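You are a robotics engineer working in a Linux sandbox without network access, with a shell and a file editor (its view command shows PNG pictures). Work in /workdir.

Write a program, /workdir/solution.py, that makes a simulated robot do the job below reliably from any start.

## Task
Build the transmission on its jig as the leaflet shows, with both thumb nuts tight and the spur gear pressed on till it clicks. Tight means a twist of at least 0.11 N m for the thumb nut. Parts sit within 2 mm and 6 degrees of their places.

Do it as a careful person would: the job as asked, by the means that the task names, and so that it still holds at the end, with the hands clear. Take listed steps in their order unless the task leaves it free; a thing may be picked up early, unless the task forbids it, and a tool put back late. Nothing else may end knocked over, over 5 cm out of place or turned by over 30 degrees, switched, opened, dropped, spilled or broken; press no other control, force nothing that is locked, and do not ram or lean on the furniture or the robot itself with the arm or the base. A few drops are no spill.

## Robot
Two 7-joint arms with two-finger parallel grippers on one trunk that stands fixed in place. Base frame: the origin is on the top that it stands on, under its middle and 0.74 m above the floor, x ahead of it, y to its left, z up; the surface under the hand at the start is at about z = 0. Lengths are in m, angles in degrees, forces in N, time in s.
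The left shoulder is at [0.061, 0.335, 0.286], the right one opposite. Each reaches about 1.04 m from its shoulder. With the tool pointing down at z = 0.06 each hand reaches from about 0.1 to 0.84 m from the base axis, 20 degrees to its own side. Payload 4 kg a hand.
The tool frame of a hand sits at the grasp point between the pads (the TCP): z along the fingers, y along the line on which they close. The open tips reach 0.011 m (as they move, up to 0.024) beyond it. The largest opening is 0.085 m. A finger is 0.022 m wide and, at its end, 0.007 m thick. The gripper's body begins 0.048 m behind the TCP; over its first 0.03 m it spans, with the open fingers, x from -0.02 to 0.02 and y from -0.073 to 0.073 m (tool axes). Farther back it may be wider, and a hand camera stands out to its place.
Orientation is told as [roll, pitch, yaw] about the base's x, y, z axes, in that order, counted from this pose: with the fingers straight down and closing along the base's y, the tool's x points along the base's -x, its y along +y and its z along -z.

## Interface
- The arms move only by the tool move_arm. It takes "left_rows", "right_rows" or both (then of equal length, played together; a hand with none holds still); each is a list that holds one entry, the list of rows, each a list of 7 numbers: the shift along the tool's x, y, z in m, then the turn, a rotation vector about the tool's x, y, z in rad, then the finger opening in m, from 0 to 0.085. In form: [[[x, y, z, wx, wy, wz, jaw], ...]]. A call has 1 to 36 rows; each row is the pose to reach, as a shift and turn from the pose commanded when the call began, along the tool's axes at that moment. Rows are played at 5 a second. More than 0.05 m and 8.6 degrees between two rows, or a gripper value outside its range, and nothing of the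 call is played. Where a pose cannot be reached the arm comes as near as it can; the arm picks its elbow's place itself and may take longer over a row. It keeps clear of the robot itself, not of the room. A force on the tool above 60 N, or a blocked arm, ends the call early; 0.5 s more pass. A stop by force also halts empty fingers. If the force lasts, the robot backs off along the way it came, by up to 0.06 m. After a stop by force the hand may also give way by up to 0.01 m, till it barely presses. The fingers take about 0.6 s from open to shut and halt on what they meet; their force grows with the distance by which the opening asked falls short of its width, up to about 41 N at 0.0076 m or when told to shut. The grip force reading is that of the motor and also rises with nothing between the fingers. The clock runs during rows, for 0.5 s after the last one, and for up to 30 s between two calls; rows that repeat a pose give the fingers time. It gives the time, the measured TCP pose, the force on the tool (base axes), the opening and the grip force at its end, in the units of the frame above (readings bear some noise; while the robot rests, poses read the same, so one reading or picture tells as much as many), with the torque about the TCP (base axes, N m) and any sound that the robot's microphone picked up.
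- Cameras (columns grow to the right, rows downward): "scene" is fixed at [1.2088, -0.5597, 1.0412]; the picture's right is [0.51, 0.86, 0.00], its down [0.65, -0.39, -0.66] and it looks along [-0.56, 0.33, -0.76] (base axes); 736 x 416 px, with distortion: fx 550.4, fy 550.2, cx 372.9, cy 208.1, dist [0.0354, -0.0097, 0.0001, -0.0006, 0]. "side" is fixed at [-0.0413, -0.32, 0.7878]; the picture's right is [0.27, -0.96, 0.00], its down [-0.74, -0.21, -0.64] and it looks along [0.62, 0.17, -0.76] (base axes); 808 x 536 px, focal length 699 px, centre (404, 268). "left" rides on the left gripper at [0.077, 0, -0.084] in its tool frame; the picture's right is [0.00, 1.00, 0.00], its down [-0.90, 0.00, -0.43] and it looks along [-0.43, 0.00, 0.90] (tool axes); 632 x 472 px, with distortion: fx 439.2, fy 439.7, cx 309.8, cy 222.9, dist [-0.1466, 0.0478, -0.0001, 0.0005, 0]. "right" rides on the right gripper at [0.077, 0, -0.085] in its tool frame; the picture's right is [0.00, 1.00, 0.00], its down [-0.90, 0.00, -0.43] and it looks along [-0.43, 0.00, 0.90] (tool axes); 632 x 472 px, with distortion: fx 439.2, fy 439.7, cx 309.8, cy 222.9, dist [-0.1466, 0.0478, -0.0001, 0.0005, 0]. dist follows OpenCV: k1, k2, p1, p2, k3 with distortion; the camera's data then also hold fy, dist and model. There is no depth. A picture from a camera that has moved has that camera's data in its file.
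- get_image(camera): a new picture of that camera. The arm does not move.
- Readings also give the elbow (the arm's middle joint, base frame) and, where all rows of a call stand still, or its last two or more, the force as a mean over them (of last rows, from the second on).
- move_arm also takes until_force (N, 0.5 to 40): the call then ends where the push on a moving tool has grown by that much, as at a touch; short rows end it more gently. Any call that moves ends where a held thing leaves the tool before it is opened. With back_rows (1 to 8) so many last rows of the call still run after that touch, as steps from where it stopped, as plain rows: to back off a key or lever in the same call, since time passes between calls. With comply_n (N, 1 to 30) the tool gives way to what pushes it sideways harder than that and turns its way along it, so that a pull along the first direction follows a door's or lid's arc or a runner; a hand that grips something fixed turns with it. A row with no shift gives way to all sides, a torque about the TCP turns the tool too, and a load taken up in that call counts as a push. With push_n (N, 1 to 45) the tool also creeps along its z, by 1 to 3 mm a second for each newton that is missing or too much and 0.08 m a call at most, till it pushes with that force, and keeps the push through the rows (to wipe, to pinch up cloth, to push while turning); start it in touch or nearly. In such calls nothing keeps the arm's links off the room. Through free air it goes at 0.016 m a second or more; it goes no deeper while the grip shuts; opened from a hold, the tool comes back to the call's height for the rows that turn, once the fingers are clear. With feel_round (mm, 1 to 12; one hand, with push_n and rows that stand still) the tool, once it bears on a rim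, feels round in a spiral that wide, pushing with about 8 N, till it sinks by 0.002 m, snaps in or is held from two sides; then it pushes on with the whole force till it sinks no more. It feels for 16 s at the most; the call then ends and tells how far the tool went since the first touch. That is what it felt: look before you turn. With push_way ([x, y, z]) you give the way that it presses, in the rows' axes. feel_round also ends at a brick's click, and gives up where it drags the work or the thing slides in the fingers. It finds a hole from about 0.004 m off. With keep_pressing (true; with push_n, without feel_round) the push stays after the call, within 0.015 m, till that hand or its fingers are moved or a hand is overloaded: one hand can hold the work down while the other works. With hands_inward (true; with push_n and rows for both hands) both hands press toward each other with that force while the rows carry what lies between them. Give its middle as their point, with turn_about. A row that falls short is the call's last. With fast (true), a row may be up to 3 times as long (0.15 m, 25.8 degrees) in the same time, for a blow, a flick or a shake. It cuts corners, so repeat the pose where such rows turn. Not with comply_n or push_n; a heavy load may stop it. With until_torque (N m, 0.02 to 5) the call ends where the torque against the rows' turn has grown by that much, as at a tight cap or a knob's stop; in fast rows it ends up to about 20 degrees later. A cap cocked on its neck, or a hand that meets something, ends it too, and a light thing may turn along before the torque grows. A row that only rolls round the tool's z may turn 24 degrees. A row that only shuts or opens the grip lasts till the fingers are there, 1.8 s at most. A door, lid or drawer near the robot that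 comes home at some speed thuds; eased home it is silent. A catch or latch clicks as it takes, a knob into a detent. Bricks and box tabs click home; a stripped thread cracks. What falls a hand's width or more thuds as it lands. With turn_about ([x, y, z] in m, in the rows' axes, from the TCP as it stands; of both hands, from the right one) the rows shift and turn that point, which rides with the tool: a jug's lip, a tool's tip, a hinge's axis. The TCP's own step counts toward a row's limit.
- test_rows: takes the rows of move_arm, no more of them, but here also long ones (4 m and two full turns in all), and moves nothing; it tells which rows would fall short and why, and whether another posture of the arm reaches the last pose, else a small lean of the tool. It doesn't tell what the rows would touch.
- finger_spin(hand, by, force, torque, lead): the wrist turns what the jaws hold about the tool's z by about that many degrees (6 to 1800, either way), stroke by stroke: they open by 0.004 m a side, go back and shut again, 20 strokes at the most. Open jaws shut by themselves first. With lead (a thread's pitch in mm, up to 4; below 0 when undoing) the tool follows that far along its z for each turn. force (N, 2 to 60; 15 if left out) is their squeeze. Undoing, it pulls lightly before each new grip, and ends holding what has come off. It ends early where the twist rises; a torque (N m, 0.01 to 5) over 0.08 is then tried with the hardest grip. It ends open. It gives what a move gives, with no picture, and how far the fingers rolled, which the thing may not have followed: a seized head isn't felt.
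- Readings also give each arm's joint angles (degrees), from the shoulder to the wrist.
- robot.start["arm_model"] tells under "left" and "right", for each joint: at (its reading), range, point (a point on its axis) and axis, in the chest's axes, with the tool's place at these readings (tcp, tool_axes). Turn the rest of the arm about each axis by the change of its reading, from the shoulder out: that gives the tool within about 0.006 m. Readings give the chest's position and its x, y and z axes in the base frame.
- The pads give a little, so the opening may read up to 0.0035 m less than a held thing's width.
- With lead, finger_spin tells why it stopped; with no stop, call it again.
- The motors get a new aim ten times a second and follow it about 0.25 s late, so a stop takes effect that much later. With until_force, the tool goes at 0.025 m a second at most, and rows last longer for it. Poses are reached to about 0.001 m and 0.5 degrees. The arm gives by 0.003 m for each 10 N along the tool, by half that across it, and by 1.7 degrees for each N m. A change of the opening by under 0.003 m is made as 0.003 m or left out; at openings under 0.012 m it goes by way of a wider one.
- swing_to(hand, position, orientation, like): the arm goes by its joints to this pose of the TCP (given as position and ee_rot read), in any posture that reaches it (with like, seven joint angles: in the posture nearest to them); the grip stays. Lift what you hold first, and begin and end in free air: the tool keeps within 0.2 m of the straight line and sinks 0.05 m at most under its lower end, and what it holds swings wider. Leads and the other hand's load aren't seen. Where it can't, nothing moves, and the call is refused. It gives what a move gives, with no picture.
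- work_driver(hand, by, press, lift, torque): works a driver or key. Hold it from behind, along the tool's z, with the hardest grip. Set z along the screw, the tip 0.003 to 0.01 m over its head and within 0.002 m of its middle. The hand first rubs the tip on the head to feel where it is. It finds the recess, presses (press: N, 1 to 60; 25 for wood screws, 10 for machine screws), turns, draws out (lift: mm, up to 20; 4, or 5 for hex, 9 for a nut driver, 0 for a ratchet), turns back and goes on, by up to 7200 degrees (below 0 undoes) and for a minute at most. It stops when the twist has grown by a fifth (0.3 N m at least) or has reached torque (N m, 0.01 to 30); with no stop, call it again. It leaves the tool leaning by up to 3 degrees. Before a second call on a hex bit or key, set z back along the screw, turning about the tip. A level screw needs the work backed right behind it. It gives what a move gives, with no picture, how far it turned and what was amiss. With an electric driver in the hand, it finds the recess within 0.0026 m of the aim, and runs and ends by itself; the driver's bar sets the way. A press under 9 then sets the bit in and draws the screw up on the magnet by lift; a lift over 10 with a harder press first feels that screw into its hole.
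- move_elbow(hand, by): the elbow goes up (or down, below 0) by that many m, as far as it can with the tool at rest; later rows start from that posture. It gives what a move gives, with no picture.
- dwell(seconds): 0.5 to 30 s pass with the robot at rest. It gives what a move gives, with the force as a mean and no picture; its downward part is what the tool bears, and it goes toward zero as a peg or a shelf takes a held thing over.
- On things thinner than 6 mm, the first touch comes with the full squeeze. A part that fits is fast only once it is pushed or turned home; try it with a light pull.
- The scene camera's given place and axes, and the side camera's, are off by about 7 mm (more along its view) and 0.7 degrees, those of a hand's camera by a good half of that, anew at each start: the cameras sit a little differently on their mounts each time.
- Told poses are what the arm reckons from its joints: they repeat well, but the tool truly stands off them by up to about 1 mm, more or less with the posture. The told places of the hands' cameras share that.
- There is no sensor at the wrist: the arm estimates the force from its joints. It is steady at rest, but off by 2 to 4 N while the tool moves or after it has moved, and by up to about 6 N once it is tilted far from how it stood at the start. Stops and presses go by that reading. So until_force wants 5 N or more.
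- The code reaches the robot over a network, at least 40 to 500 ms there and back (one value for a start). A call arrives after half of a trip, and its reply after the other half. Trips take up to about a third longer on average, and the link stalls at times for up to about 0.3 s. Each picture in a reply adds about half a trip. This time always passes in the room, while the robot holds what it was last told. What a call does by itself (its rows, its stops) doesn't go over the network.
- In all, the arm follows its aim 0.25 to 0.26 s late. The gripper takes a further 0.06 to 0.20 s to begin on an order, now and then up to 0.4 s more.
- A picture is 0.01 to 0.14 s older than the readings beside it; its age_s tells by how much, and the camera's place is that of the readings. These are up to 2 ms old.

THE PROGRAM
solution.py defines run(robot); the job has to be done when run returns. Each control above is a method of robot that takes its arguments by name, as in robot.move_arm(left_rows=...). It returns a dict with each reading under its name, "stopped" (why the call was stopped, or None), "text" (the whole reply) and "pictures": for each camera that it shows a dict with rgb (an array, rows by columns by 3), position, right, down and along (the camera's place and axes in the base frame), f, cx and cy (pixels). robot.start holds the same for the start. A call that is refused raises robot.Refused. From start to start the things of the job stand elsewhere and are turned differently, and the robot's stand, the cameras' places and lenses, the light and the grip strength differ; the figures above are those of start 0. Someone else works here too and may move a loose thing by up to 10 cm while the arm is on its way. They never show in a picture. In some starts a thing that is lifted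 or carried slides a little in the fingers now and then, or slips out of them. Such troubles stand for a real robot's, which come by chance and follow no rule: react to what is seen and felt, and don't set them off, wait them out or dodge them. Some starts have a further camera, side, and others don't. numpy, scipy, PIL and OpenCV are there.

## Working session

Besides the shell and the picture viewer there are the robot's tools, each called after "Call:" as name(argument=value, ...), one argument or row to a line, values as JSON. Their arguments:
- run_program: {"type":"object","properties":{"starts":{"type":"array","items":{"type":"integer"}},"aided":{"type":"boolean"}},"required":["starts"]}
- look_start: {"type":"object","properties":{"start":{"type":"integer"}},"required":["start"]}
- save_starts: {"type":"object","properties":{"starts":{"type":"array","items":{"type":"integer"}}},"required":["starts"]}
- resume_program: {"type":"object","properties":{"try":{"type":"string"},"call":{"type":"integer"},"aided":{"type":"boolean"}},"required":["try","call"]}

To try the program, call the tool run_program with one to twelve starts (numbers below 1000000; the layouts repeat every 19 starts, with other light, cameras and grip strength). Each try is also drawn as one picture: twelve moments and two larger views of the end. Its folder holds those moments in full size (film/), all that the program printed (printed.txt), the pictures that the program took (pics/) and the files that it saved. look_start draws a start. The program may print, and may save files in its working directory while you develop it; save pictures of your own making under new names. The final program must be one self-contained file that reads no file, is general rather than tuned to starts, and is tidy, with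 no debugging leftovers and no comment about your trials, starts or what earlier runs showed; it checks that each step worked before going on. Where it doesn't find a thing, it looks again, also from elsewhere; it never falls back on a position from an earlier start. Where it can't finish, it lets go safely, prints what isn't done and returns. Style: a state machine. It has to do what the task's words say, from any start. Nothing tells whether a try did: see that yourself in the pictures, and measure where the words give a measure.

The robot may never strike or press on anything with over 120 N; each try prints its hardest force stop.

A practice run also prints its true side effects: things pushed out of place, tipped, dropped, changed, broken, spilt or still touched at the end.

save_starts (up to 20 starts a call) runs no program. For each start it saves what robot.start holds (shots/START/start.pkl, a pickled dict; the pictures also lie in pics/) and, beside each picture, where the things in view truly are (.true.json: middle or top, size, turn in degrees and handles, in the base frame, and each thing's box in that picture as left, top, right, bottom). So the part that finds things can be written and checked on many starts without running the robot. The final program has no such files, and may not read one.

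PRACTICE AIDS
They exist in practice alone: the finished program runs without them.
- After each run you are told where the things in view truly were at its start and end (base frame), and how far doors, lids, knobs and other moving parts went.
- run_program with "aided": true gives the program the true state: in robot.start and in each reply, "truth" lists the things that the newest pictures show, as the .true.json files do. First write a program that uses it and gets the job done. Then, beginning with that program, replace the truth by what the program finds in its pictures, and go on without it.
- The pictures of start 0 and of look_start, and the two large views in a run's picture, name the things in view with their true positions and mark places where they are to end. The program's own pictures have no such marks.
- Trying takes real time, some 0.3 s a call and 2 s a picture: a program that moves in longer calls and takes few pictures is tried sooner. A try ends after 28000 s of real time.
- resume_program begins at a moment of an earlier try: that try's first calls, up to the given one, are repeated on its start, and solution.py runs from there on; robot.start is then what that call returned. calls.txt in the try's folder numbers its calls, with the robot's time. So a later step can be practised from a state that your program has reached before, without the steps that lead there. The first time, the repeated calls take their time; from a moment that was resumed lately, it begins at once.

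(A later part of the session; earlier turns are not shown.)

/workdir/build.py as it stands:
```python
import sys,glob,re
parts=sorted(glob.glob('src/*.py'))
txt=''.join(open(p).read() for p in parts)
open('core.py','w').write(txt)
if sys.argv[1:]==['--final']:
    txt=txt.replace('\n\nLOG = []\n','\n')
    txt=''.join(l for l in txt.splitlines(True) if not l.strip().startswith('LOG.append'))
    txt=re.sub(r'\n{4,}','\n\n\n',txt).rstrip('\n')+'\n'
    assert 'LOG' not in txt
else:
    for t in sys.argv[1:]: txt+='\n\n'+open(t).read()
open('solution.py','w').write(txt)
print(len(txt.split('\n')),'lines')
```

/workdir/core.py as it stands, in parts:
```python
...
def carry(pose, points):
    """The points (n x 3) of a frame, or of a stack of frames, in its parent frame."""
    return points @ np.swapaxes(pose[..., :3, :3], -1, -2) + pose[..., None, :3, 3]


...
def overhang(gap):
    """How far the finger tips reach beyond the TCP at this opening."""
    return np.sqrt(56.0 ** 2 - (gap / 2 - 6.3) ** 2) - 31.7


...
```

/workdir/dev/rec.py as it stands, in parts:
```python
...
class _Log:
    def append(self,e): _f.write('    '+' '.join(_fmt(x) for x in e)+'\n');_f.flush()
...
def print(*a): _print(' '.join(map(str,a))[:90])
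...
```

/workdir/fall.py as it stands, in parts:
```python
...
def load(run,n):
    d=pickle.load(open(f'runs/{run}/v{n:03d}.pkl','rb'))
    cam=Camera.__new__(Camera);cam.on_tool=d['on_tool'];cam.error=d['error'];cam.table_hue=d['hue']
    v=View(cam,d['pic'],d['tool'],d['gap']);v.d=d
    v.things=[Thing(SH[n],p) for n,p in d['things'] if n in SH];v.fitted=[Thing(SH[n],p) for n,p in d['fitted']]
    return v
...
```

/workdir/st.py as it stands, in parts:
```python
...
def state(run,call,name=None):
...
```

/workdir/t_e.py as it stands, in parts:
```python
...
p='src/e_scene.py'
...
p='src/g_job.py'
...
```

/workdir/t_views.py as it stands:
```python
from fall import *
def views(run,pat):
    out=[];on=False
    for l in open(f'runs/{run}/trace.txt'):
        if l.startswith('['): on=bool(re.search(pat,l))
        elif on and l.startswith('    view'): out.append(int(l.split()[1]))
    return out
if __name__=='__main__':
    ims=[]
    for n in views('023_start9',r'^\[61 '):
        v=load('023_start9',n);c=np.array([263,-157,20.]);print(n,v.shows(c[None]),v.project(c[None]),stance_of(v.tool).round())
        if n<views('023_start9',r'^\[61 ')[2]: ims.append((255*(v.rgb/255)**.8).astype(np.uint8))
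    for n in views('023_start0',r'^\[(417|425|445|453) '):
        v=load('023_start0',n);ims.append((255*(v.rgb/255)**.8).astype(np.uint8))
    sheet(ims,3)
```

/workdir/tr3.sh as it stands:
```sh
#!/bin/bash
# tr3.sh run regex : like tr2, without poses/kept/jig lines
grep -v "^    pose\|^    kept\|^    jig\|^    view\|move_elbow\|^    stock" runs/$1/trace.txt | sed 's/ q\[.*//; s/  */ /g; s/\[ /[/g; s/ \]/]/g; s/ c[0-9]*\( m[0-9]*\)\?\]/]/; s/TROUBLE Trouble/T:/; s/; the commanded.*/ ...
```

```bash
cd /workdir && N=40 L=520 W=200 ./tr3.sh 037_start121 "thumb nut|T:" | head -24
```

```text
[313 t537] first thumb nut: choose
[313 t537] first thumb nut: recover | check [0.5 -0.22 2.1] 0.06 0.95 0.95
[321 t548] first thumb nut: screw | ! 324 finger_spin stopped: the twist at the wrist rose to the torque asked for | spun 0.49 (stopped: the twist at the wrist rose to the torque asked for)
[326 t606] first thumb nut: tighten
[333 t616] first thumb nut: press | (3) down [0.13 0.45 -0.14] [-1.2 -1.1 4.4] | pressed -0.14 [-1.6 -1.7 5.6] 
[342 t628] first thumb nut: check | check [0.51 -0.28 0.68] 0.03 0.95 0.95
[346 t631] second thumb nut: choose | grasp [400 -111 28 0 0 180] 18.60 34.60 -1 0.01
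[348 t634] second thumb nut: inspect | seen [0 -0.57 -0.01] 0.02 0.98
[350 t636] second thumb nut: pick | hold [-0.39 0.09 0.05] 0.00 1.00
[356 t645] second thumb nut: bring
[358 t648] second thumb nut: offer | slid 0.00 | (6) down [-0.15 -0.2 4.64] [-3.4 -2.5 11] | height 62.64
[371 t664] second thumb nut: screw | spun -0.65 (strokes: 6) | spun -0.95 (strokes: 6) | ! 380 finger_spin stopped: the twist at the wrist rose to the torque asked for | spun 1.95 (stopped: the twist at the wrist rose to the torque asked for)
[382 t850] second thumb nut: tighten
[389 t861] second thumb nut: press | (3) down [0.45 0.12 -0.38] [-0.4 0.1 5.6] | pressed -0.38 [-1.7 0.3 4.9] 
[398 t874] second thumb nut: check | check [0.57 -0.22 1.02] 0.06 0.95 0.95
```

```bash
cd /workdir && python3 build.py dev/rec.py && cp -r src /tmp/src_v7
```

```text
1861 lines
```

Call:
run_program(
  starts=[122,123,124,125,126,127,128,129],
  aided=false,
)

```text
start 122: the program ran to its end; ended at 1188 s after 542 calls; force stops 0; side effects: none; picture: runs/038_start122/film.png
truly, at the start (base frame, m): differential gear middle [0.406, -0.167, 0.029], turned -1.0 degrees; idler gear middle [0.288, 0.023, 0.015], turned 57.0 degrees; top shaft middle [0.391, -0.086, 0.03], turned -159.0 degrees; large ball bearing middle [0.393, -0.263, 0.004], turned -173.0 degrees; large ball bearing middle [0.336, -0.216, 0.004], turned -113.0 degrees; gear cover middle [0.567, -0.238, 0.01], turned -174.0 degrees; thumb nut middle [0.4, 0.083, 0.007], turned 151.0 degrees; thumb nut middle [0.485, 0.033, 0.007], turned -147.0 degrees; spur gear middle [0.869, -0.032, 0.008], turned -2.0 degrees; leaflet middle [0.535, 0.226, 0.133], turned -3.0 degrees; gear block middle [0.35, -0.025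, 0.011], turned 0.0 degrees
truly, at the end (base frame, m): differential gear middle [0.515, -0.07, 0.05], turned -1.0 degrees; idler gear middle [0.555, -0.07, 0.046], turned -29.0 degrees; top shaft middle [0.58, -0.07, 0.056], turned -160.0 degrees; large ball bearing middle [0.514, -0.07, 0.033], turned 21.0 degrees; large ball bearing middle [0.515, -0.07, 0.062], turned -113.0 degrees; gear cover middle [0.54, -0.07, 0.054], turned 0.0 degrees; thumb nut middle [0.544, -0.032, 0.065], turned 129.0 degrees; thumb nut middle [0.544, -0.108, 0.065], turned -179.0 degrees; spur gear middle [0.58, -0.07, 0.08], turned -3.0 degrees; gear block middle [0.35, -0.025, 0.011], turned 0.0 degrees; leaflet middle [0.535, 0.226, 0.133], turned -3.0 degrees
cover: not in the fingers, which read 0.0 mm
The transmission is built.

start 123: the program ran to its end; ended at 894 s after 450 calls; force stops 1, the hardest at 73 N; side effects: none; picture: runs/038_start123/film.png
truly, at the start (base frame, m): differential gear middle [0.4, -0.271, 0.029], turned 0.0 degrees; idler gear middle [0.263, -0.157, 0.02], turned -99.0 degrees; top shaft middle [0.516, -0.168, 0.03], turned 109.0 degrees; large ball bearing middle [0.578, -0.189, 0.004], turned -34.0 degrees; large ball bearing middle [0.293, 0.091, 0.004], turned -16.0 degrees; gear cover middle [0.695, -0.179, 0.01], turned 152.0 degrees; thumb nut middle [0.589, 0.0, 0.007], turned 156.0 degrees; thumb nut middle [0.485, -0.151, 0.007], turned 32.0 degrees; spur gear middle [0.869, -0.047, 0.008], turned -180.0 degrees; leaflet middle [0.646, 0.183, 0.133], turned 3.0 degrees; gear block middle [0.35, -0.025, 0.011], turned 0.0 degrees
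truly, at the end (base frame, m): differential gear middle [0.514, -0.07, 0.05], turned 1.0 degrees; idler gear middle [0.555, -0.07, 0.046], turned -99.0 degrees; top shaft middle [0.58, -0.07, 0.056], turned 109.0 degrees; large ball bearing middle [0.514, -0.07, 0.033], turned 72.0 degrees; large ball bearing middle [0.514, -0.07, 0.062], turned -14.0 degrees; gear cover middle [0.54, -0.07, 0.054], turned 0.0 degrees; thumb nut middle [0.544, -0.108, 0.065], turned 30.0 degrees; thumb nut middle [0.544, -0.032, 0.065], turned -50.0 degrees; spur gear middle [0.58, -0.07, 0.08], turned 166.0 degrees; leaflet middle [0.646, 0.183, 0.133], turned 3.0 degrees; gear block middle [0.35, -0.025, 0.011], turned 0.0 degrees
The transmission is built.

start 124: the program ran to its end; ended at 1151 s after 686 calls; force stops 0; side effects: none; picture: runs/038_start124/film.png
truly, at the start (base frame, m): differential gear middle [0.496, -0.213, 0.029], turned 36.0 degrees; idler gear middle [0.485, 0.039, 0.02], turned 27.0 degrees; top shaft middle [0.519, -0.139, 0.03], turned -24.0 degrees; large ball bearing middle [0.216, -0.007, 0.004], turned -176.0 degrees; large ball bearing middle [0.348, -0.132, 0.004], turned -77.0 degrees; gear cover middle [0.892, -0.103, 0.01], turned -34.0 degrees; thumb nut middle [0.674, 0.068, 0.007], turned -108.0 degrees; thumb nut middle [0.741, 0.067, 0.007], turned -22.0 degrees; spur gear middle [0.718, -0.071, 0.008], turned -47.0 degrees; gear block middle [0.35, -0.025, 0.011], turned 0.0 degrees; leaflet middle [0.59, 0.234, 0.133], turned 0.0 degrees
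truly, at the end (base frame, m): differential gear middle [0.514, -0.07, 0.05], turned -99.0 degrees; idler gear middle [0.555, -0.07, 0.046], turned 28.0 degrees; top shaft middle [0.58, -0.07, 0.056], turned -38.0 degrees; large ball bearing middle [0.514, -0.07, 0.062], turned -176.0 degrees; large ball bearing middle [0.514, -0.07, 0.033], turned 14.0 degrees; gear cover middle [0.539, -0.071, 0.054], turned 0.0 degrees; thumb nut middle [0.544, -0.032, 0.065], turned -129.0 degrees; thumb nut middle [0.544, -0.108, 0.065], turned -57.0 degrees; spur gear middle [0.58, -0.07, 0.08], turned -47.0 degrees; gear block middle [0.35, -0.025, 0.011], turned 0.0 degrees; leaflet middle [0.59, 0.234, 0.133], turned 0.0 degrees
differential gear: not in the fingers, which read 0.0 mm
differential gear: not in the fingers, which read 0.0 mm
cover: stopped in row 5 (right hand): the held thing left the tool
The transmission is built.

start 125: the program ran to its end; ended at 969 s after 468 calls; force stops 0; side effects: none; picture: runs/038_start125/film.png
truly, at the start (base frame, m): differential gear middle [0.205, -0.218, 0.029], turned -97.0 degrees; idler gear middle [0.323, -0.172, 0.02], turned -68.0 degrees; top shaft middle [0.487, 0.059, 0.03], turned 60.0 degrees; large ball bearing middle [0.306, -0.114, 0.004], turned 61.0 degrees; large ball bearing middle [0.404, -0.192, 0.004], turned 71.0 degrees; gear cover middle [0.682, -0.025, 0.01], turned 31.0 degrees; thumb nut middle [0.404, -0.117, 0.007], turned -22.0 degrees; thumb nut middle [0.799, 0.002, 0.007], turned -128.0 degrees; spur gear middle [0.531, -0.199, 0.008], turned 50.0 degrees; leaflet middle [0.518, 0.198, 0.133], turned 3.0 degrees; gear block middle [0.3, -0.025, 0.011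], turned 0.0 degrees
truly, at the end (base frame, m): differential gear middle [0.464, -0.07, 0.05], turned -126.0 degrees; idler gear middle [0.505, -0.07, 0.046], turned -68.0 degrees; top shaft middle [0.53, -0.07, 0.056], turned 60.0 degrees; large ball bearing middle [0.464, -0.07, 0.062], turned 62.0 degrees; large ball bearing middle [0.464, -0.07, 0.033], turned 177.0 degrees; gear cover middle [0.49, -0.07, 0.054], turned 0.0 degrees; thumb nut middle [0.494, -0.032, 0.065], turned -42.0 degrees; thumb nut middle [0.494, -0.108, 0.065], turned -162.0 degrees; spur gear middle [0.53, -0.07, 0.08], turned 50.0 degrees; leaflet middle [0.518, 0.198, 0.133], turned 3.0 degrees; gear block middle [0.3, -0.025, 0.011], turned 0.0 degrees
The transmission is built.

start 126: the program ran to its end; ended at 926 s after 477 calls; force stops 0; side effects: none; picture: runs/038_start126/film.png
truly, at the start (base frame, m): differential gear middle [0.239, -0.093, 0.029], turned 6.0 degrees; idler gear middle [0.361, -0.098, 0.02], turned -75.0 degrees; top shaft middle [0.32, 0.047, 0.03], turned -55.0 degrees; large ball bearing middle [0.549, -0.179, 0.004], turned 173.0 degrees; large ball bearing middle [0.553, 0.047, 0.004], turned 97.0 degrees; gear cover middle [0.705, -0.162, 0.01], turned -89.0 degrees; thumb nut middle [0.409, 0.075, 0.007], turned 92.0 degrees; thumb nut middle [0.782, 0.041, 0.007], turned -102.0 degrees; spur gear middle [0.705, 0.02, 0.008], turned -151.0 degrees; leaflet middle [0.471, 0.217, 0.133], turned 6.0 degrees; gear block middle [0.365, -0.003, 0.011], turned -7.0 degrees
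truly, at the end (base frame, m): differential gear middle [0.515, -0.07, 0.05], turned 7.0 degrees; idler gear middle [0.555, -0.07, 0.046], turned -78.0 degrees; top shaft middle [0.58, -0.07, 0.056], turned -55.0 degrees; large ball bearing middle [0.514, -0.07, 0.033], turned -81.0 degrees; large ball bearing middle [0.514, -0.07, 0.062], turned 96.0 degrees; gear cover middle [0.539, -0.07, 0.054], turned 0.0 degrees; thumb nut middle [0.544, -0.032, 0.065], turned 70.0 degrees; thumb nut middle [0.544, -0.108, 0.065], turned -177.0 degrees; spur gear middle [0.58, -0.07, 0.08], turned -152.0 degrees; gear block middle [0.365, -0.003, 0.011], turned -7.0 degrees; leaflet middle [0.471, 0.217, 0.133], turned 6.0 degrees
The transmission is built.

start 127: the program ran to its end; ended at 992 s after 468 calls; force stops 0; side effects: none; picture: runs/038_start127/film.png
truly, at the start (base frame, m): differential gear middle [0.38, -0.116, 0.029], turned 85.0 degrees; idler gear middle [0.481, -0.193, 0.02], turned -40.0 degrees; top shaft middle [0.623, 0.017, 0.03], turned -154.0 degrees; large ball bearing middle [0.487, 0.003, 0.004], turned 137.0 degrees; large ball bearing middle [0.453, -0.115, 0.004], turned 33.0 degrees; gear cover middle [0.779, -0.12, 0.01], turned -116.0 degrees; thumb nut middle [0.657, -0.185, 0.007], turned -1.0 degrees; thumb nut middle [0.394, 0.087, 0.007], turned 18.0 degrees; spur gear middle [0.706, 0.01, 0.008], turned 85.0 degrees; leaflet middle [0.673, 0.203, 0.133], turned 9.0 degrees; gear block middle [0.35, -0.025, 0.011], turned 0.0 degrees
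truly, at the end (base frame, m): differential gear middle [0.514, -0.07, 0.05], turned 84.0 degrees; idler gear middle [0.555, -0.07, 0.046], turned -40.0 degrees; top shaft middle [0.58, -0.07, 0.056], turned -150.0 degrees; large ball bearing middle [0.514, -0.07, 0.033], turned -133.0 degrees; large ball bearing middle [0.514, -0.07, 0.062], turned 33.0 degrees; gear cover middle [0.539, -0.07, 0.054], turned 0.0 degrees; thumb nut middle [0.544, -0.108, 0.065], turned -35.0 degrees; thumb nut middle [0.544, -0.032, 0.065], turned -5.0 degrees; spur gear middle [0.58, -0.07, 0.08], turned 84.0 degrees; gear block middle [0.35, -0.025, 0.011], turned 0.0 degrees; leaflet middle [0.673, 0.203, 0.133], turned 9.0 degrees
The transmission is built.

start 128: the program ran to its end; ended at 1359 s after 915 calls; force stops 0; side effects: none; picture: runs/038_start128/film.png
truly, at the start (base frame, m): differential gear middle [0.188, 0.001, 0.029], turned -9.0 degrees; idler gear middle [0.293, -0.164, 0.02], turned 27.0 degrees; top shaft middle [0.528, -0.021, 0.038], turned -41.0 degrees; large ball bearing middle [0.397, 0.048, 0.004], turned 16.0 degrees; large ball bearing middle [0.456, -0.149, 0.004], turned -132.0 degrees; gear cover middle [0.663, -0.234, 0.01], turned -50.0 degrees; thumb nut middle [0.556, 0.043, 0.007], turned -165.0 degrees; thumb nut middle [0.81, -0.02, 0.007], turned 138.0 degrees; spur gear middle [0.798, -0.207, 0.008], turned -80.0 degrees; leaflet middle [0.61, 0.221, 0.133], turned 6.0 degrees; gear block middle [0.35, -0.025, 0.011], turned 0.0 degrees
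truly, at the end (base frame, m): differential gear middle [0.515, -0.07, 0.05], turned -12.0 degrees; idler gear middle [-0.018, -0.179, 0.015], turned -175.0 degrees; top shaft middle [0.528, -0.021, 0.038], turned -41.0 degrees; large ball bearing middle [0.397, 0.048, 0.004], turned 16.0 degrees; large ball bearing middle [0.514, -0.07, 0.033], turned -128.0 degrees; gear cover middle [0.663, -0.234, 0.01], turned -50.0 degrees; thumb nut middle [0.556, 0.043, 0.007], turned -165.0 degrees; thumb nut middle [0.81, -0.02, 0.007], turned 138.0 degrees; spur gear middle [0.798, -0.207, 0.008], turned -80.0 degrees; gear block middle [0.35, -0.025, 0.011], turned 0.0 degrees; leaflet middle [0.61, 0.221, 0.133], turned 6.0 degrees
lower bearing: not in the fingers, which read 0.0 mm
differential gear: the part has slid in the fingers
idler gear: stopped in row 6 (right hand): the held thing left the tool
idler gear: not in the fingers, which read 0.0 mm
idler gear: the part is not in sight
idler gear: the part is not in sight
idler gear: the part is not in sight
idler gear: the part is not in sight
idler gear: the part is not in sight
idler gear: the part is not in sight
idler gear: the part is not in sight
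idler gear: the part is not in sight
Not done: idler gear, top shaft, cover, first thumb nut, second thumb nut, upper bearing,

start 129: the program ran to its end; ended at 1216 s after 700 calls; force stops 0; side effects: none; picture: runs/038_start129/film.png
truly, at the start (base frame, m): differential gear middle [0.494, -0.241, 0.029], turned 61.0 degrees; idler gear middle [0.54, 0.05, 0.02], turned -71.0 degrees; top shaft middle [0.45, 0.025, 0.03], turned -5.0 degrees; large ball bearing middle [0.593, 0.019, 0.004], turned 153.0 degrees; large ball bearing middle [0.522, 0.044, 0.004], turned 11.0 degrees; gear cover middle [0.68, -0.206, 0.01], turned 121.0 degrees; thumb nut middle [0.408, 0.053, 0.007], turned 54.0 degrees; thumb nut middle [0.755, -0.016, 0.007], turned 15.0 degrees; spur gear middle [0.766, 0.062, 0.008], turned 71.0 degrees; leaflet middle [0.497, 0.195, 0.133], turned 4.0 degrees; gear block middle [0.3, -0.025, 0.011], turned 0.0 degrees
truly, at the end (base frame, m): differential gear middle [0.464, -0.07, 0.05], turned 61.0 degrees; idler gear middle [0.505, -0.07, 0.046], turned -72.0 degrees; top shaft middle [0.53, -0.07, 0.056], turned -6.0 degrees; large ball bearing middle [0.465, -0.07, 0.033], turned 116.0 degrees; large ball bearing middle [0.464, -0.07, 0.062], turned 11.0 degrees; gear cover middle [0.49, -0.07, 0.054], turned 0.0 degrees; thumb nut middle [0.494, -0.032, 0.065], turned 19.0 degrees; thumb nut middle [0.494, -0.108, 0.065], turned -36.0 degrees; spur gear middle [0.53, -0.07, 0.08], turned 56.0 degrees; leaflet middle [0.497, 0.195, 0.133], turned 4.0 degrees; gear block middle [0.3, -0.025, 0.011], turned 0.0 degrees
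lower bearing: stopped in row 4 (right hand): the held thing left the tool
lower bearing: not in the fingers, which read 0.0 mm
cover: stopped in row 4 (right hand): the held thing left the tool
spur gear: the fingers met something on the way down: stopped in row 9 (right hand): the f
The transmission is built.
```

```bash
cd /workdir && N=40 L=420 W=200 ./tr3.sh 038_start128 "idler gear|differential gear" | head -34
```

```text
[142 t196] differential gear: choose | grasp [188 2 60 -0 -0 180] 11.10 27.10 -1.00 0.01
[144 t199] differential gear: inspect | seen [-1.23 -0.54 -0.03] 0.00 0.84
[146 t200] differential gear: pick
[152 t209] differential gear: bring
[154 t213] differential gear: offer | slid 7.28 | T: the part has slid in the fingers
[157 t216] differential gear: recover
[159 t219] differential gear: set_down | (2) down [0.33 0.12 3.64] [-0.3 0.3 3.5] | stood [518 -220 60 0 0 180] [0.33 0.12 3.64] 0.00
[167 t229] differential gear: choose | grasp [518 -220 60 0 -0 -179] 11.10 27.10 -1.00 0.03
[169 t231] differential gear: inspect | seen [0.35 -0.04 -0.04] 0.00 0.76
[171 t232] differential gear: pick
[177 t240] differential gear: bring
[179 t243] differential gear: offer | slid 0.00 | (9) down [0.07 -0.02 -0.38] [-2.9 -0.7 5.6] | height 21.12
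[196 t262] differential gear: check | check [0.73 0.19 4.74] 1.19 0.71 0.71
[200 t265] idler gear: choose | grasp [293 -164 54 0 0 180] 8.00 24.00 -1 0.01
[202 t268] idler gear: inspect | seen [-0.92 -0.5 0.01] 0.02 0.79
[204 t270] idler gear: pick
[210 t278] idler gear: bring | ! 212 move_arm heard: thud | stopped in row 6: the held thing left the tool | T: stopped in row 6: the held thing left the tool
[212 t280] idler gear: recover
[252 t324] idler gear: study | located idler gear [290 -172 15] [288.77 -177.87 15.55] 48.95 (0.84)
[265 t351] idler gear: choose | grasp [288 -191 49 7 9 57] 8.00 24.00 0 66.77
[268 t364] idler gear: inspect | seen [-0.53 -0.19 0.01] 48.96 0.88
[270 t366] idler gear: pick
[276 t374] idler gear: set_down | ! 281 move_arm stopped in row 2: the held thing left the tool | T: not in the fingers, which read 0.0 mm
[282 t387] idler gear: recover
[321 t428] idler gear: study | located idler gear [398 -16 36.8] [414.8 -7.11 14.46] 127.00 (0.05) | located idler gear [378 -16 36.8] [400.86 -7.31 14.44] 127.00 (0.00) | located idler gear [418 -16 36.8] [420.16 -6.91 15.58] 48.97 (0.06)
[361 t509] idler gear: choose | T: the part is not in sight
[361 t509] idler gear: recover
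[400 t554] idler gear: study | located idler gear [310 -20 36.89] [322.84 -12.2 25.39] 92.66 (0.00) | located idler gear [390 -16 36.89] [397.93 -19.2 29.21] 134.76 (0.03) | located idler gear [370 -20 36.89] [386.34 -14.7 28.02] 85.57 (0.00)
[440 t631] idler gear: choose | T: the part is not in sight
[440 t631] idler gear: recover
[480 t679] idler gear: study | located idler gear [398 -16 36.87] [414.94 -8.51 15.58] 49.00 (0.08) | located idler gear [378 -16 36.87] [406.8 -8.1 18.01] 3.94 (0.00) | located idler gear [418 -20 36.87] [420.21 -6.88 15.57] 48.97 (0.09)
[520 t757] idler gear: choose | T: the part is not in sight
[520 t757] idler gear: recover
[559 t803] idler gear: study | located idler gear [394 -16 36.81] [364.82 -14.82 31.3] 10.86 (0.02) | located idler gear [374 -16 36.81] [385.27 -16.59 27.01] 50.59 (0.02) | located idler gear [414 -20 36.81] [420.08 -5.97 14.53] 90.00 (0.07)
```

View /workdir/runs/038_start128/film.png

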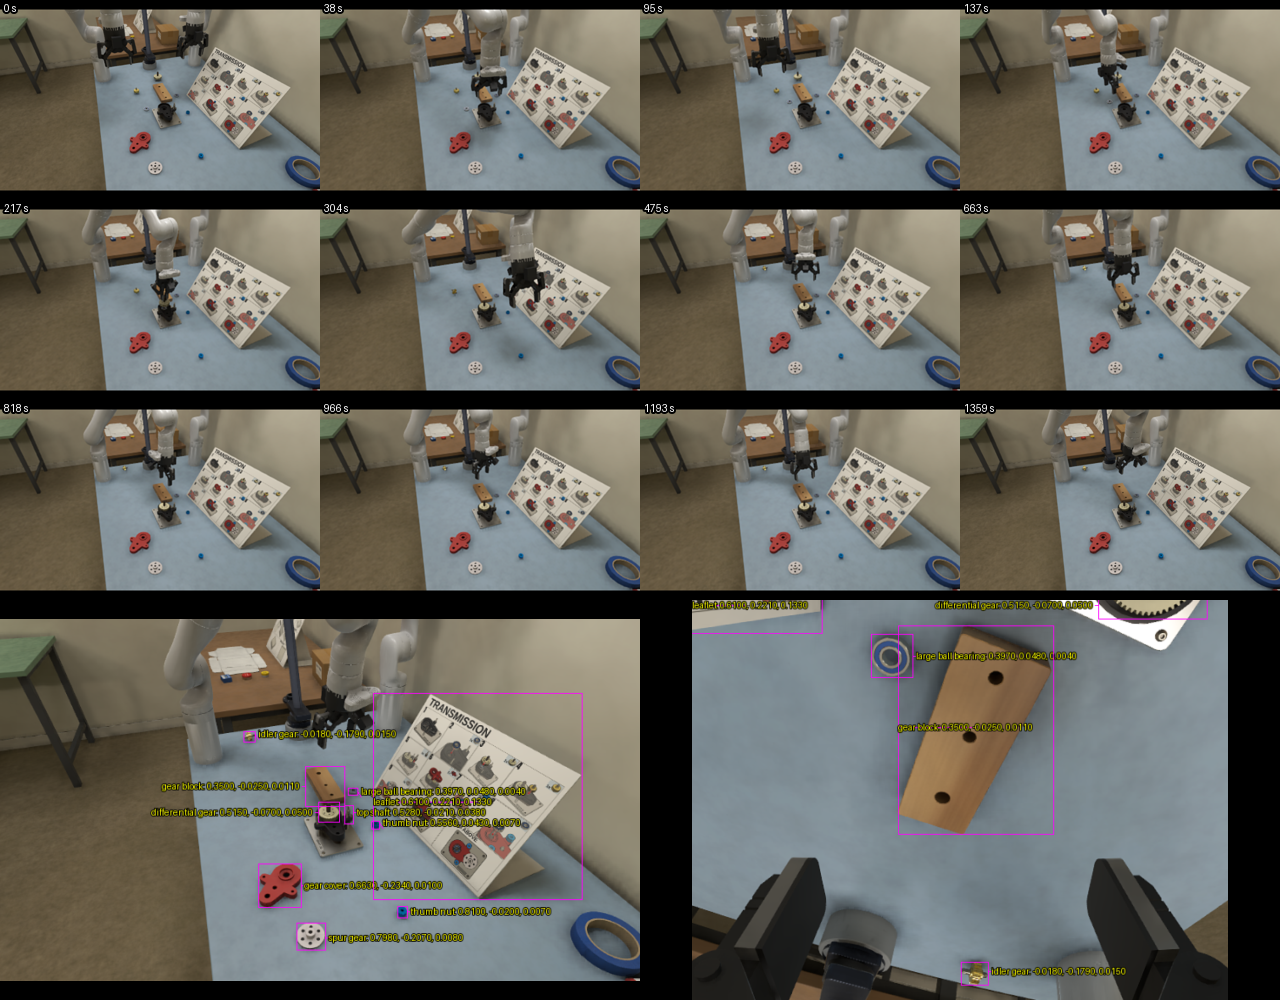

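```bash
cd /workdir && grep -n -A16 "^\[270 " runs/038_start128/trace.txt | cut -c1-200; sed -n '268,284p' runs/038_start128/calls.txt; echo; grep -h -B3 "left the tool" runs/0{25,34,36,38}_start*/trace.txt | grep -o "[a-z ]*: \(bring\|set_down\|offer\|pick\)\|! .*" | cut -c1-90 | paste - - | head -50
```

```text
198:[270 t366 c49 m314] idler gear: pick q[  54.   24.   47.  131.  -36.   47. -103.]
199-    view 49
200-[276 t374 c50 m314] idler gear: set_down q[ 52.  28.  42. 134. -42.  42. -95.]
201-    ! 281 move_arm stopped in row 2 (right hand): the held thing left the tool; the commanded pose is now the measured one
202-    TROUBLE Trouble not in the fingers, which read 0.0 mm
203-[282 t387 c50 m314] idler gear: recover q[-20.  62. -35.  89.  -3.  69. 134.]
204-    ! 285 move_elbow right hand out of reach, approached as far as the arm can: row 1
205-[285 t392 c50 m314] idler gear: search q[-10.  47. -17.  88. -19.  82. 143.]
206-    view 50
207-    view 51
208-    view 52
209-    view 53
210-    view 54
211-    view 55
212-    view 56
213-    view 57
214-    view 58
268 364.5 s move_arm
269 365.7 s dwell
270 365.8 s get_image
271 367.1 s move_arm
272 369.8 s move_arm
273 371.1 s move_arm
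274 372.3 s dwell
275 372.5 s get_image
276 374.3 s move_arm
277 374.6 s test_rows
278 379.3 s move_arm
279 383.0 s move_arm
280 384.7 s move_arm
281 385.8 s move_arm
282 386.6 s move_arm
283 387.8 s move_arm
284 389.8 s move_arm

 upper bearing: pick	! 339 move_arm stopped in row 4 (right hand): the held thing left the tool; the commanded 
! 408 move_arm stopped in row 3 (right hand): the held thing left the tool; the commanded 	 lower bearing: bring
! 49 move_arm heard: thud | stopped in row 7 (right hand): the held thing left the tool; t	 second thumb nut: bring
! 377 move_arm stopped in row 7 (right hand): the held thing left the tool; the commanded 	 cover: pick
 cover: set_down	! 184 move_arm heard: thud | stopped in row 5 (right hand): the held thing left the tool; 
 spur gear: pick	! 443 move_arm stopped in row 4 (right hand): the held thing left the tool; the commanded 
! 452 move_arm stopped in row 1 (right hand): the held thing left the tool; the commanded 	! 423 move_arm stopped in row 5 (right hand): the held thing left the tool; the commanded 
! 446 move_arm stopped in row 3 (right hand): the held thing left the tool; the commanded 	! 446 move_arm stopped in row 5 (right hand): the held thing left the tool; the commanded 
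! 470 move_arm stopped in row 3 (right hand): the held thing left the tool; the commanded 	 cover: bring
! 187 move_arm stopped in row 4 (right hand): the held thing left the tool; the commanded 	 idler gear: pick
 idler gear: bring	! 196 move_arm stopped in row 20 (right hand): the held thing left the tool; the commanded
 cover: bring	! 544 move_arm stopped in row 4 (right hand): the held thing left the tool; the commanded 
 lower bearing: bring	! 62 move_arm stopped in row 4 (right hand): the held thing left the tool; the commanded p
 differential gear: pick	 differential gear: set_down
! 170 move_arm stopped in row 4 (right hand): the held thing left the tool; the commanded 	 upper bearing: bring
! 521 move_arm stopped in row 10 (right hand): the held thing left the tool; the commanded	 spur gear: pick
 spur gear: set_down	! 640 move_arm stopped in row 10 (right hand): the held thing left the tool; the commanded
 first thumb nut: pick	! 323 move_arm stopped in row 4 (right hand): the held thing left the tool; the commanded 
 first thumb nut: pick	! 385 move_arm stopped in row 4 (right hand): the held thing left the tool; the commanded 
 first thumb nut: pick	! 447 move_arm stopped in row 4 (right hand): the held thing left the tool; the commanded 
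 first thumb nut: pick	! 509 move_arm stopped in row 4 (right hand): the held thing left the tool; the commanded 
 first thumb nut: pick	! 571 move_arm stopped in row 4 (right hand): the held thing left the tool; the commanded 
 first thumb nut: pick	! 634 move_arm stopped in row 4 (right hand): the held thing left the tool; the commanded 
 first thumb nut: pick	! 696 move_arm stopped in row 4 (right hand): the held thing left the tool; the commanded 
 first thumb nut: pick	! 759 move_arm stopped in row 4 (right hand): the held thing left the tool; the commanded 
 first thumb nut: pick	! 821 move_arm stopped in row 4 (right hand): the held thing left the tool; the commanded 
 first thumb nut: pick	! 884 move_arm stopped in row 4 (right hand): the held thing left the tool; the commanded 
 differential gear: pick	! 153 move_arm stopped in row 4 (right hand): the held thing left the tool; the commanded 
 cover: pick	 cover: set_down
! 312 move_arm stopped in row 5 (right hand): the held thing left the tool; the commanded 	! 632 move_arm stopped in row 2 (right hand): the held thing left the tool; the commanded 
 idler gear: pick	 idler gear: bring
! 212 move_arm heard: thud | stopped in row 6 (right hand): the held thing left the tool; 	 idler gear: pick
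 idler gear: set_down	! 281 move_arm stopped in row 2 (right hand): the held thing left the tool; the commanded 
 lower bearing: bring	! 49 move_arm stopped in row 4 (right hand): the held thing left the tool; the commanded p
 cover: bring	! 312 move_arm stopped in row 4 (right hand): the held thing left the tool; the commanded 
```

```bash
cd /workdir && cat st.py | head -40; python3 - <<'E'
import pickle,cv2,numpy as np
ims=[]
for n in (48,49):
    d=pickle.load(open(f'runs/038_start128/v{n:03d}.pkl','rb'));im=d['pic']['rgb'][140:400,170:460];ims.append(cv2.resize(im,None,fx=2,fy=2,interpolation=cv2.INTER_CUBIC));print(d['gap'],d['state'])
cv2.imwrite('v/a.png',np.hstack(ims)[...,::-1])
E
```

```text
# offline access to saved job states: job=state(run,call)
from t_views import *
import types
_src=open('dev/rec.py').read()
_a=_src.index('_SH={');_b=_src.index('def _save')
import pickle as _pk
RESUME=[None]
exec(_src[_a:_b])
class FakeArm: pass
def state(run,call,name=None):
    RESUME[0]=run
    with open(f'runs/{run}/states.pkl','rb') as f:
        while True:
            c,nm,d,aim,jaw,heard=_pk.load(f)
            if c==call and name in (None,nm): break
    job=Job.__new__(Job);memo={};job.__dict__.update({k:_unpack(v,memo) for k,v in d.items()})
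    job.arm=FakeArm();job.arm.aim,job.arm.jaw=aim,jaw
    return job
def vw(job,run,n):
    d=pickle.load(open(f'runs/{run}/v{n:03d}.pkl','rb'));v=View(job.camera,d['pic'],d['tool'],d['gap']);v.d=d;return v
24.2 inspect
7.4 pick
```

View /workdir/v/a.png

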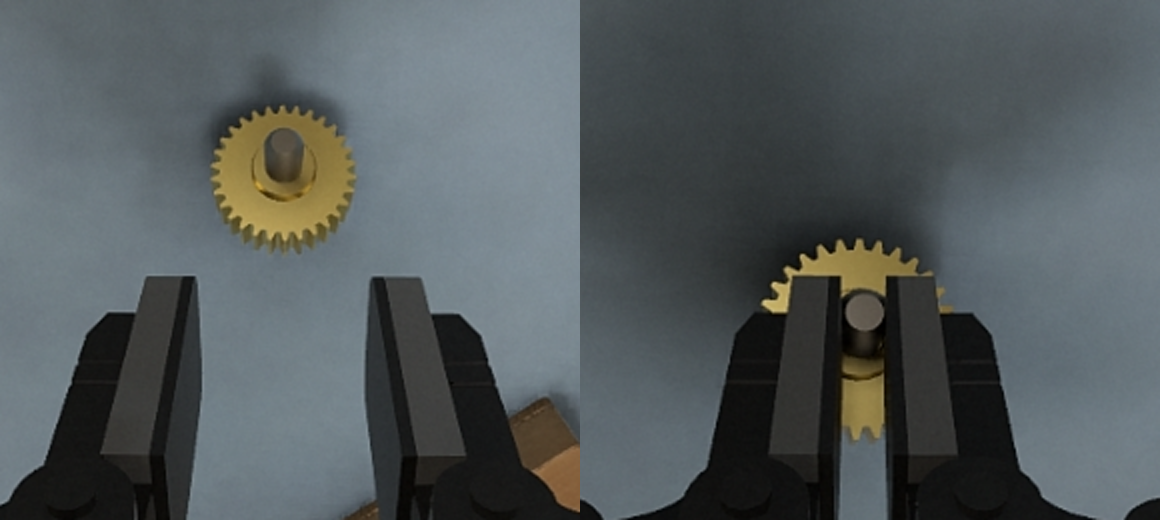

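```bash
cd /workdir && cat > solution.py <<'E'
import numpy as np,cv2
from scipy.spatial.transform import Rotation as R
def run(robot):
    ims=[]
    def look(r0):
        r=robot.get_image(camera='right');p=r['pictures']['right'];ims.append(p['rgb'][180:400,210:420])
        t=[x for x in r.get('truth',[]) if 'idler' in str(x.get('name',x))]
        print(r0['time_s'],r0['right_position'],r0['right_ee_rot'],r0['right_finger_gap'],r0['right_ft_force'],r0['stopped'],str(t)[:170])
    r=robot.start;look(r)
    A=R.from_euler('xyz',r['right_ee_rot'],degrees=True).as_matrix()@np.diag([-1,1,-1])
    for k in range(5):
        d=list(A.T@[0,0,-0.00125])+[0,0,0,0]
        r=robot.move_arm(right_rows=[[d,d]]);look(r)
    cv2.imwrite('m.png',np.hstack(ims)[...,::-1])
E
```

```text
(no output)
```

Call:
resume_program(
  try="038_start128",
  call=280,
  aided=true,
)

```text
start 128: the program ran to its end; ended at 392 s after 11 calls; force stops 0; side effects: none; picture: runs/039_start128/film.png
truly, at the start (base frame, m): differential gear middle [0.188, 0.001, 0.029], turned -9.0 degrees; idler gear middle [0.293, -0.164, 0.02], turned 27.0 degrees; top shaft middle [0.528, -0.021, 0.038], turned -41.0 degrees; large ball bearing middle [0.397, 0.048, 0.004], turned 16.0 degrees; large ball bearing middle [0.456, -0.149, 0.004], turned -132.0 degrees; gear cover middle [0.663, -0.234, 0.01], turned -50.0 degrees; thumb nut middle [0.556, 0.043, 0.007], turned -165.0 degrees; thumb nut middle [0.81, -0.02, 0.007], turned 138.0 degrees; spur gear middle [0.798, -0.207, 0.008], turned -80.0 degrees; leaflet middle [0.61, 0.221, 0.133], turned 6.0 degrees; gear block middle [0.35, -0.025, 0.011], turned 0.0 degrees
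truly, at the end (base frame, m): differential gear middle [0.515, -0.07, 0.05], turned -12.0 degrees; idler gear middle [0.334, -0.088, 0.015], turned -87.0 degrees; top shaft middle [0.528, -0.021, 0.038], turned -41.0 degrees; large ball bearing middle [0.397, 0.048, 0.004], turned 16.0 degrees; large ball bearing middle [0.514, -0.07, 0.033], turned -128.0 degrees; gear cover middle [0.663, -0.234, 0.01], turned -50.0 degrees; thumb nut middle [0.556, 0.043, 0.007], turned -165.0 degrees; thumb nut middle [0.81, -0.02, 0.007], turned 138.0 degrees; spur gear middle [0.798, -0.207, 0.008], turned -80.0 degrees; gear block middle [0.35, -0.025, 0.011], turned 0.0 degrees; leaflet middle [0.61, 0.221, 0.133], turned 6.0 degrees
384.7 [0.4125, -0.1838, 0.055] [-0.4, 46.8, -40.3] 0.0074 [-1.9, -3.1, -2.2] None [{'name': 'idler gear', 'centre': [0.397, -0.172, 0.025], 'size': [0.029, 0.029, 0.04], 'yaw': -57.0, 'tilt': 4, 'foot_top_z': [0.003, 0.046]}]
385.7 [0.4126, -0.1838, 0.0545] [-0.4, 46.7, -40.3] 0.0 [-2.2, -3.1, -1.8] stopped in row 2 (right hand): the held thing left the tool; the commanded pose is now the measured one [{'name': 'idler gear', 'centre': [0.334, -0.074, 0.015], 'size': [0.029, 0.029, 0.04], 'yaw': 93.0, 'tilt': 89, 'foot_top_z': [-0.006, 0.035]}]
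387.1 [0.4122, -0.1836, 0.0534] [-0.4, 46.7, -40.3] 0.0 [-2.4, -2.8, -1.7] None [{'name': 'idler gear', 'centre': [0.334, -0.088, 0.015], 'size': [0.029, 0.029, 0.04], 'yaw': -88.0, 'tilt': 90, 'foot_top_z': [-0.001, 0.03]}]
388.5 [0.4124, -0.1836, 0.0523] [-0.4, 46.7, -40.3] 0.0 [-2.2, -2.5, -1.1] None [{'name': 'idler gear', 'centre': [0.334, -0.088, 0.015], 'size': [0.029, 0.029, 0.04], 'yaw': -87.0, 'tilt': 90, 'foot_top_z': [-0.001, 0.03]}]
389.9 [0.4124, -0.1836, 0.0511] [-0.4, 46.7, -40.3] 0.0 [-1.9, -2.4, -1.5] None [{'name': 'idler gear', 'centre': [0.334, -0.088, 0.015], 'size': [0.029, 0.029, 0.04], 'yaw': -87.0, 'tilt': 90, 'foot_top_z': [-0.001, 0.03]}]
391.3 [0.4125, -0.1835, 0.0499] [-0.4, 46.7, -40.3] 0.0 [-1.6, -2.2, -1.1] None [{'name': 'idler gear', 'centre': [0.334, -0.088, 0.015], 'size': [0.029, 0.029, 0.04], 'yaw': -87.0, 'tilt': 90, 'foot_top_z': [-0.001, 0.03]}]
```

```bash
cd /workdir && python3 build.py dev/rec.py && python3 - <<'E'
import cv2,numpy as np,pickle
m=cv2.imread('runs/039_start128/m.png')[:,:210]
d=pickle.load(open('runs/038_start128/v049.pkl','rb'));a=d['pic']['rgb'][180:400,210:420,::-1]
cv2.imwrite('v/a.png',cv2.resize(np.hstack([a,m]),None,fx=2.5,fy=2.5,interpolation=cv2.INTER_CUBIC))
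E
export OMP_NUM_THREADS=1; python3 - <<'E'
from st import *
j=state('038_start128',276)
print(np.round(j.in_hand,2)); print('overhang',overhang(8))
for z in (0,13,24.8,27,33,38.8,40): print(z,carry(j.in_hand,np.array([[0,0,z]])).round(1))
E
```

```text
1861 lines
[[  0.7  -0.2   0.7 -24.2]
 [ -0.3  -1.   -0.   -0.1]
 [  0.7  -0.2  -0.7  47.8]
 [  0.    0.    0.    1. ]]
overhang 24.252747921795585
0 [[-24.2  -0.2  47.8]]
13 [[-14.8  -0.2  38.9]]
24.8 [[-6.2 -0.2 30.8]]
27 [[-4.6 -0.2 29.3]]
33 [[-0.2 -0.2 25.2]]
38.8 [[ 4.1 -0.2 21.2]]
40 [[ 4.9 -0.2 20.4]]
```

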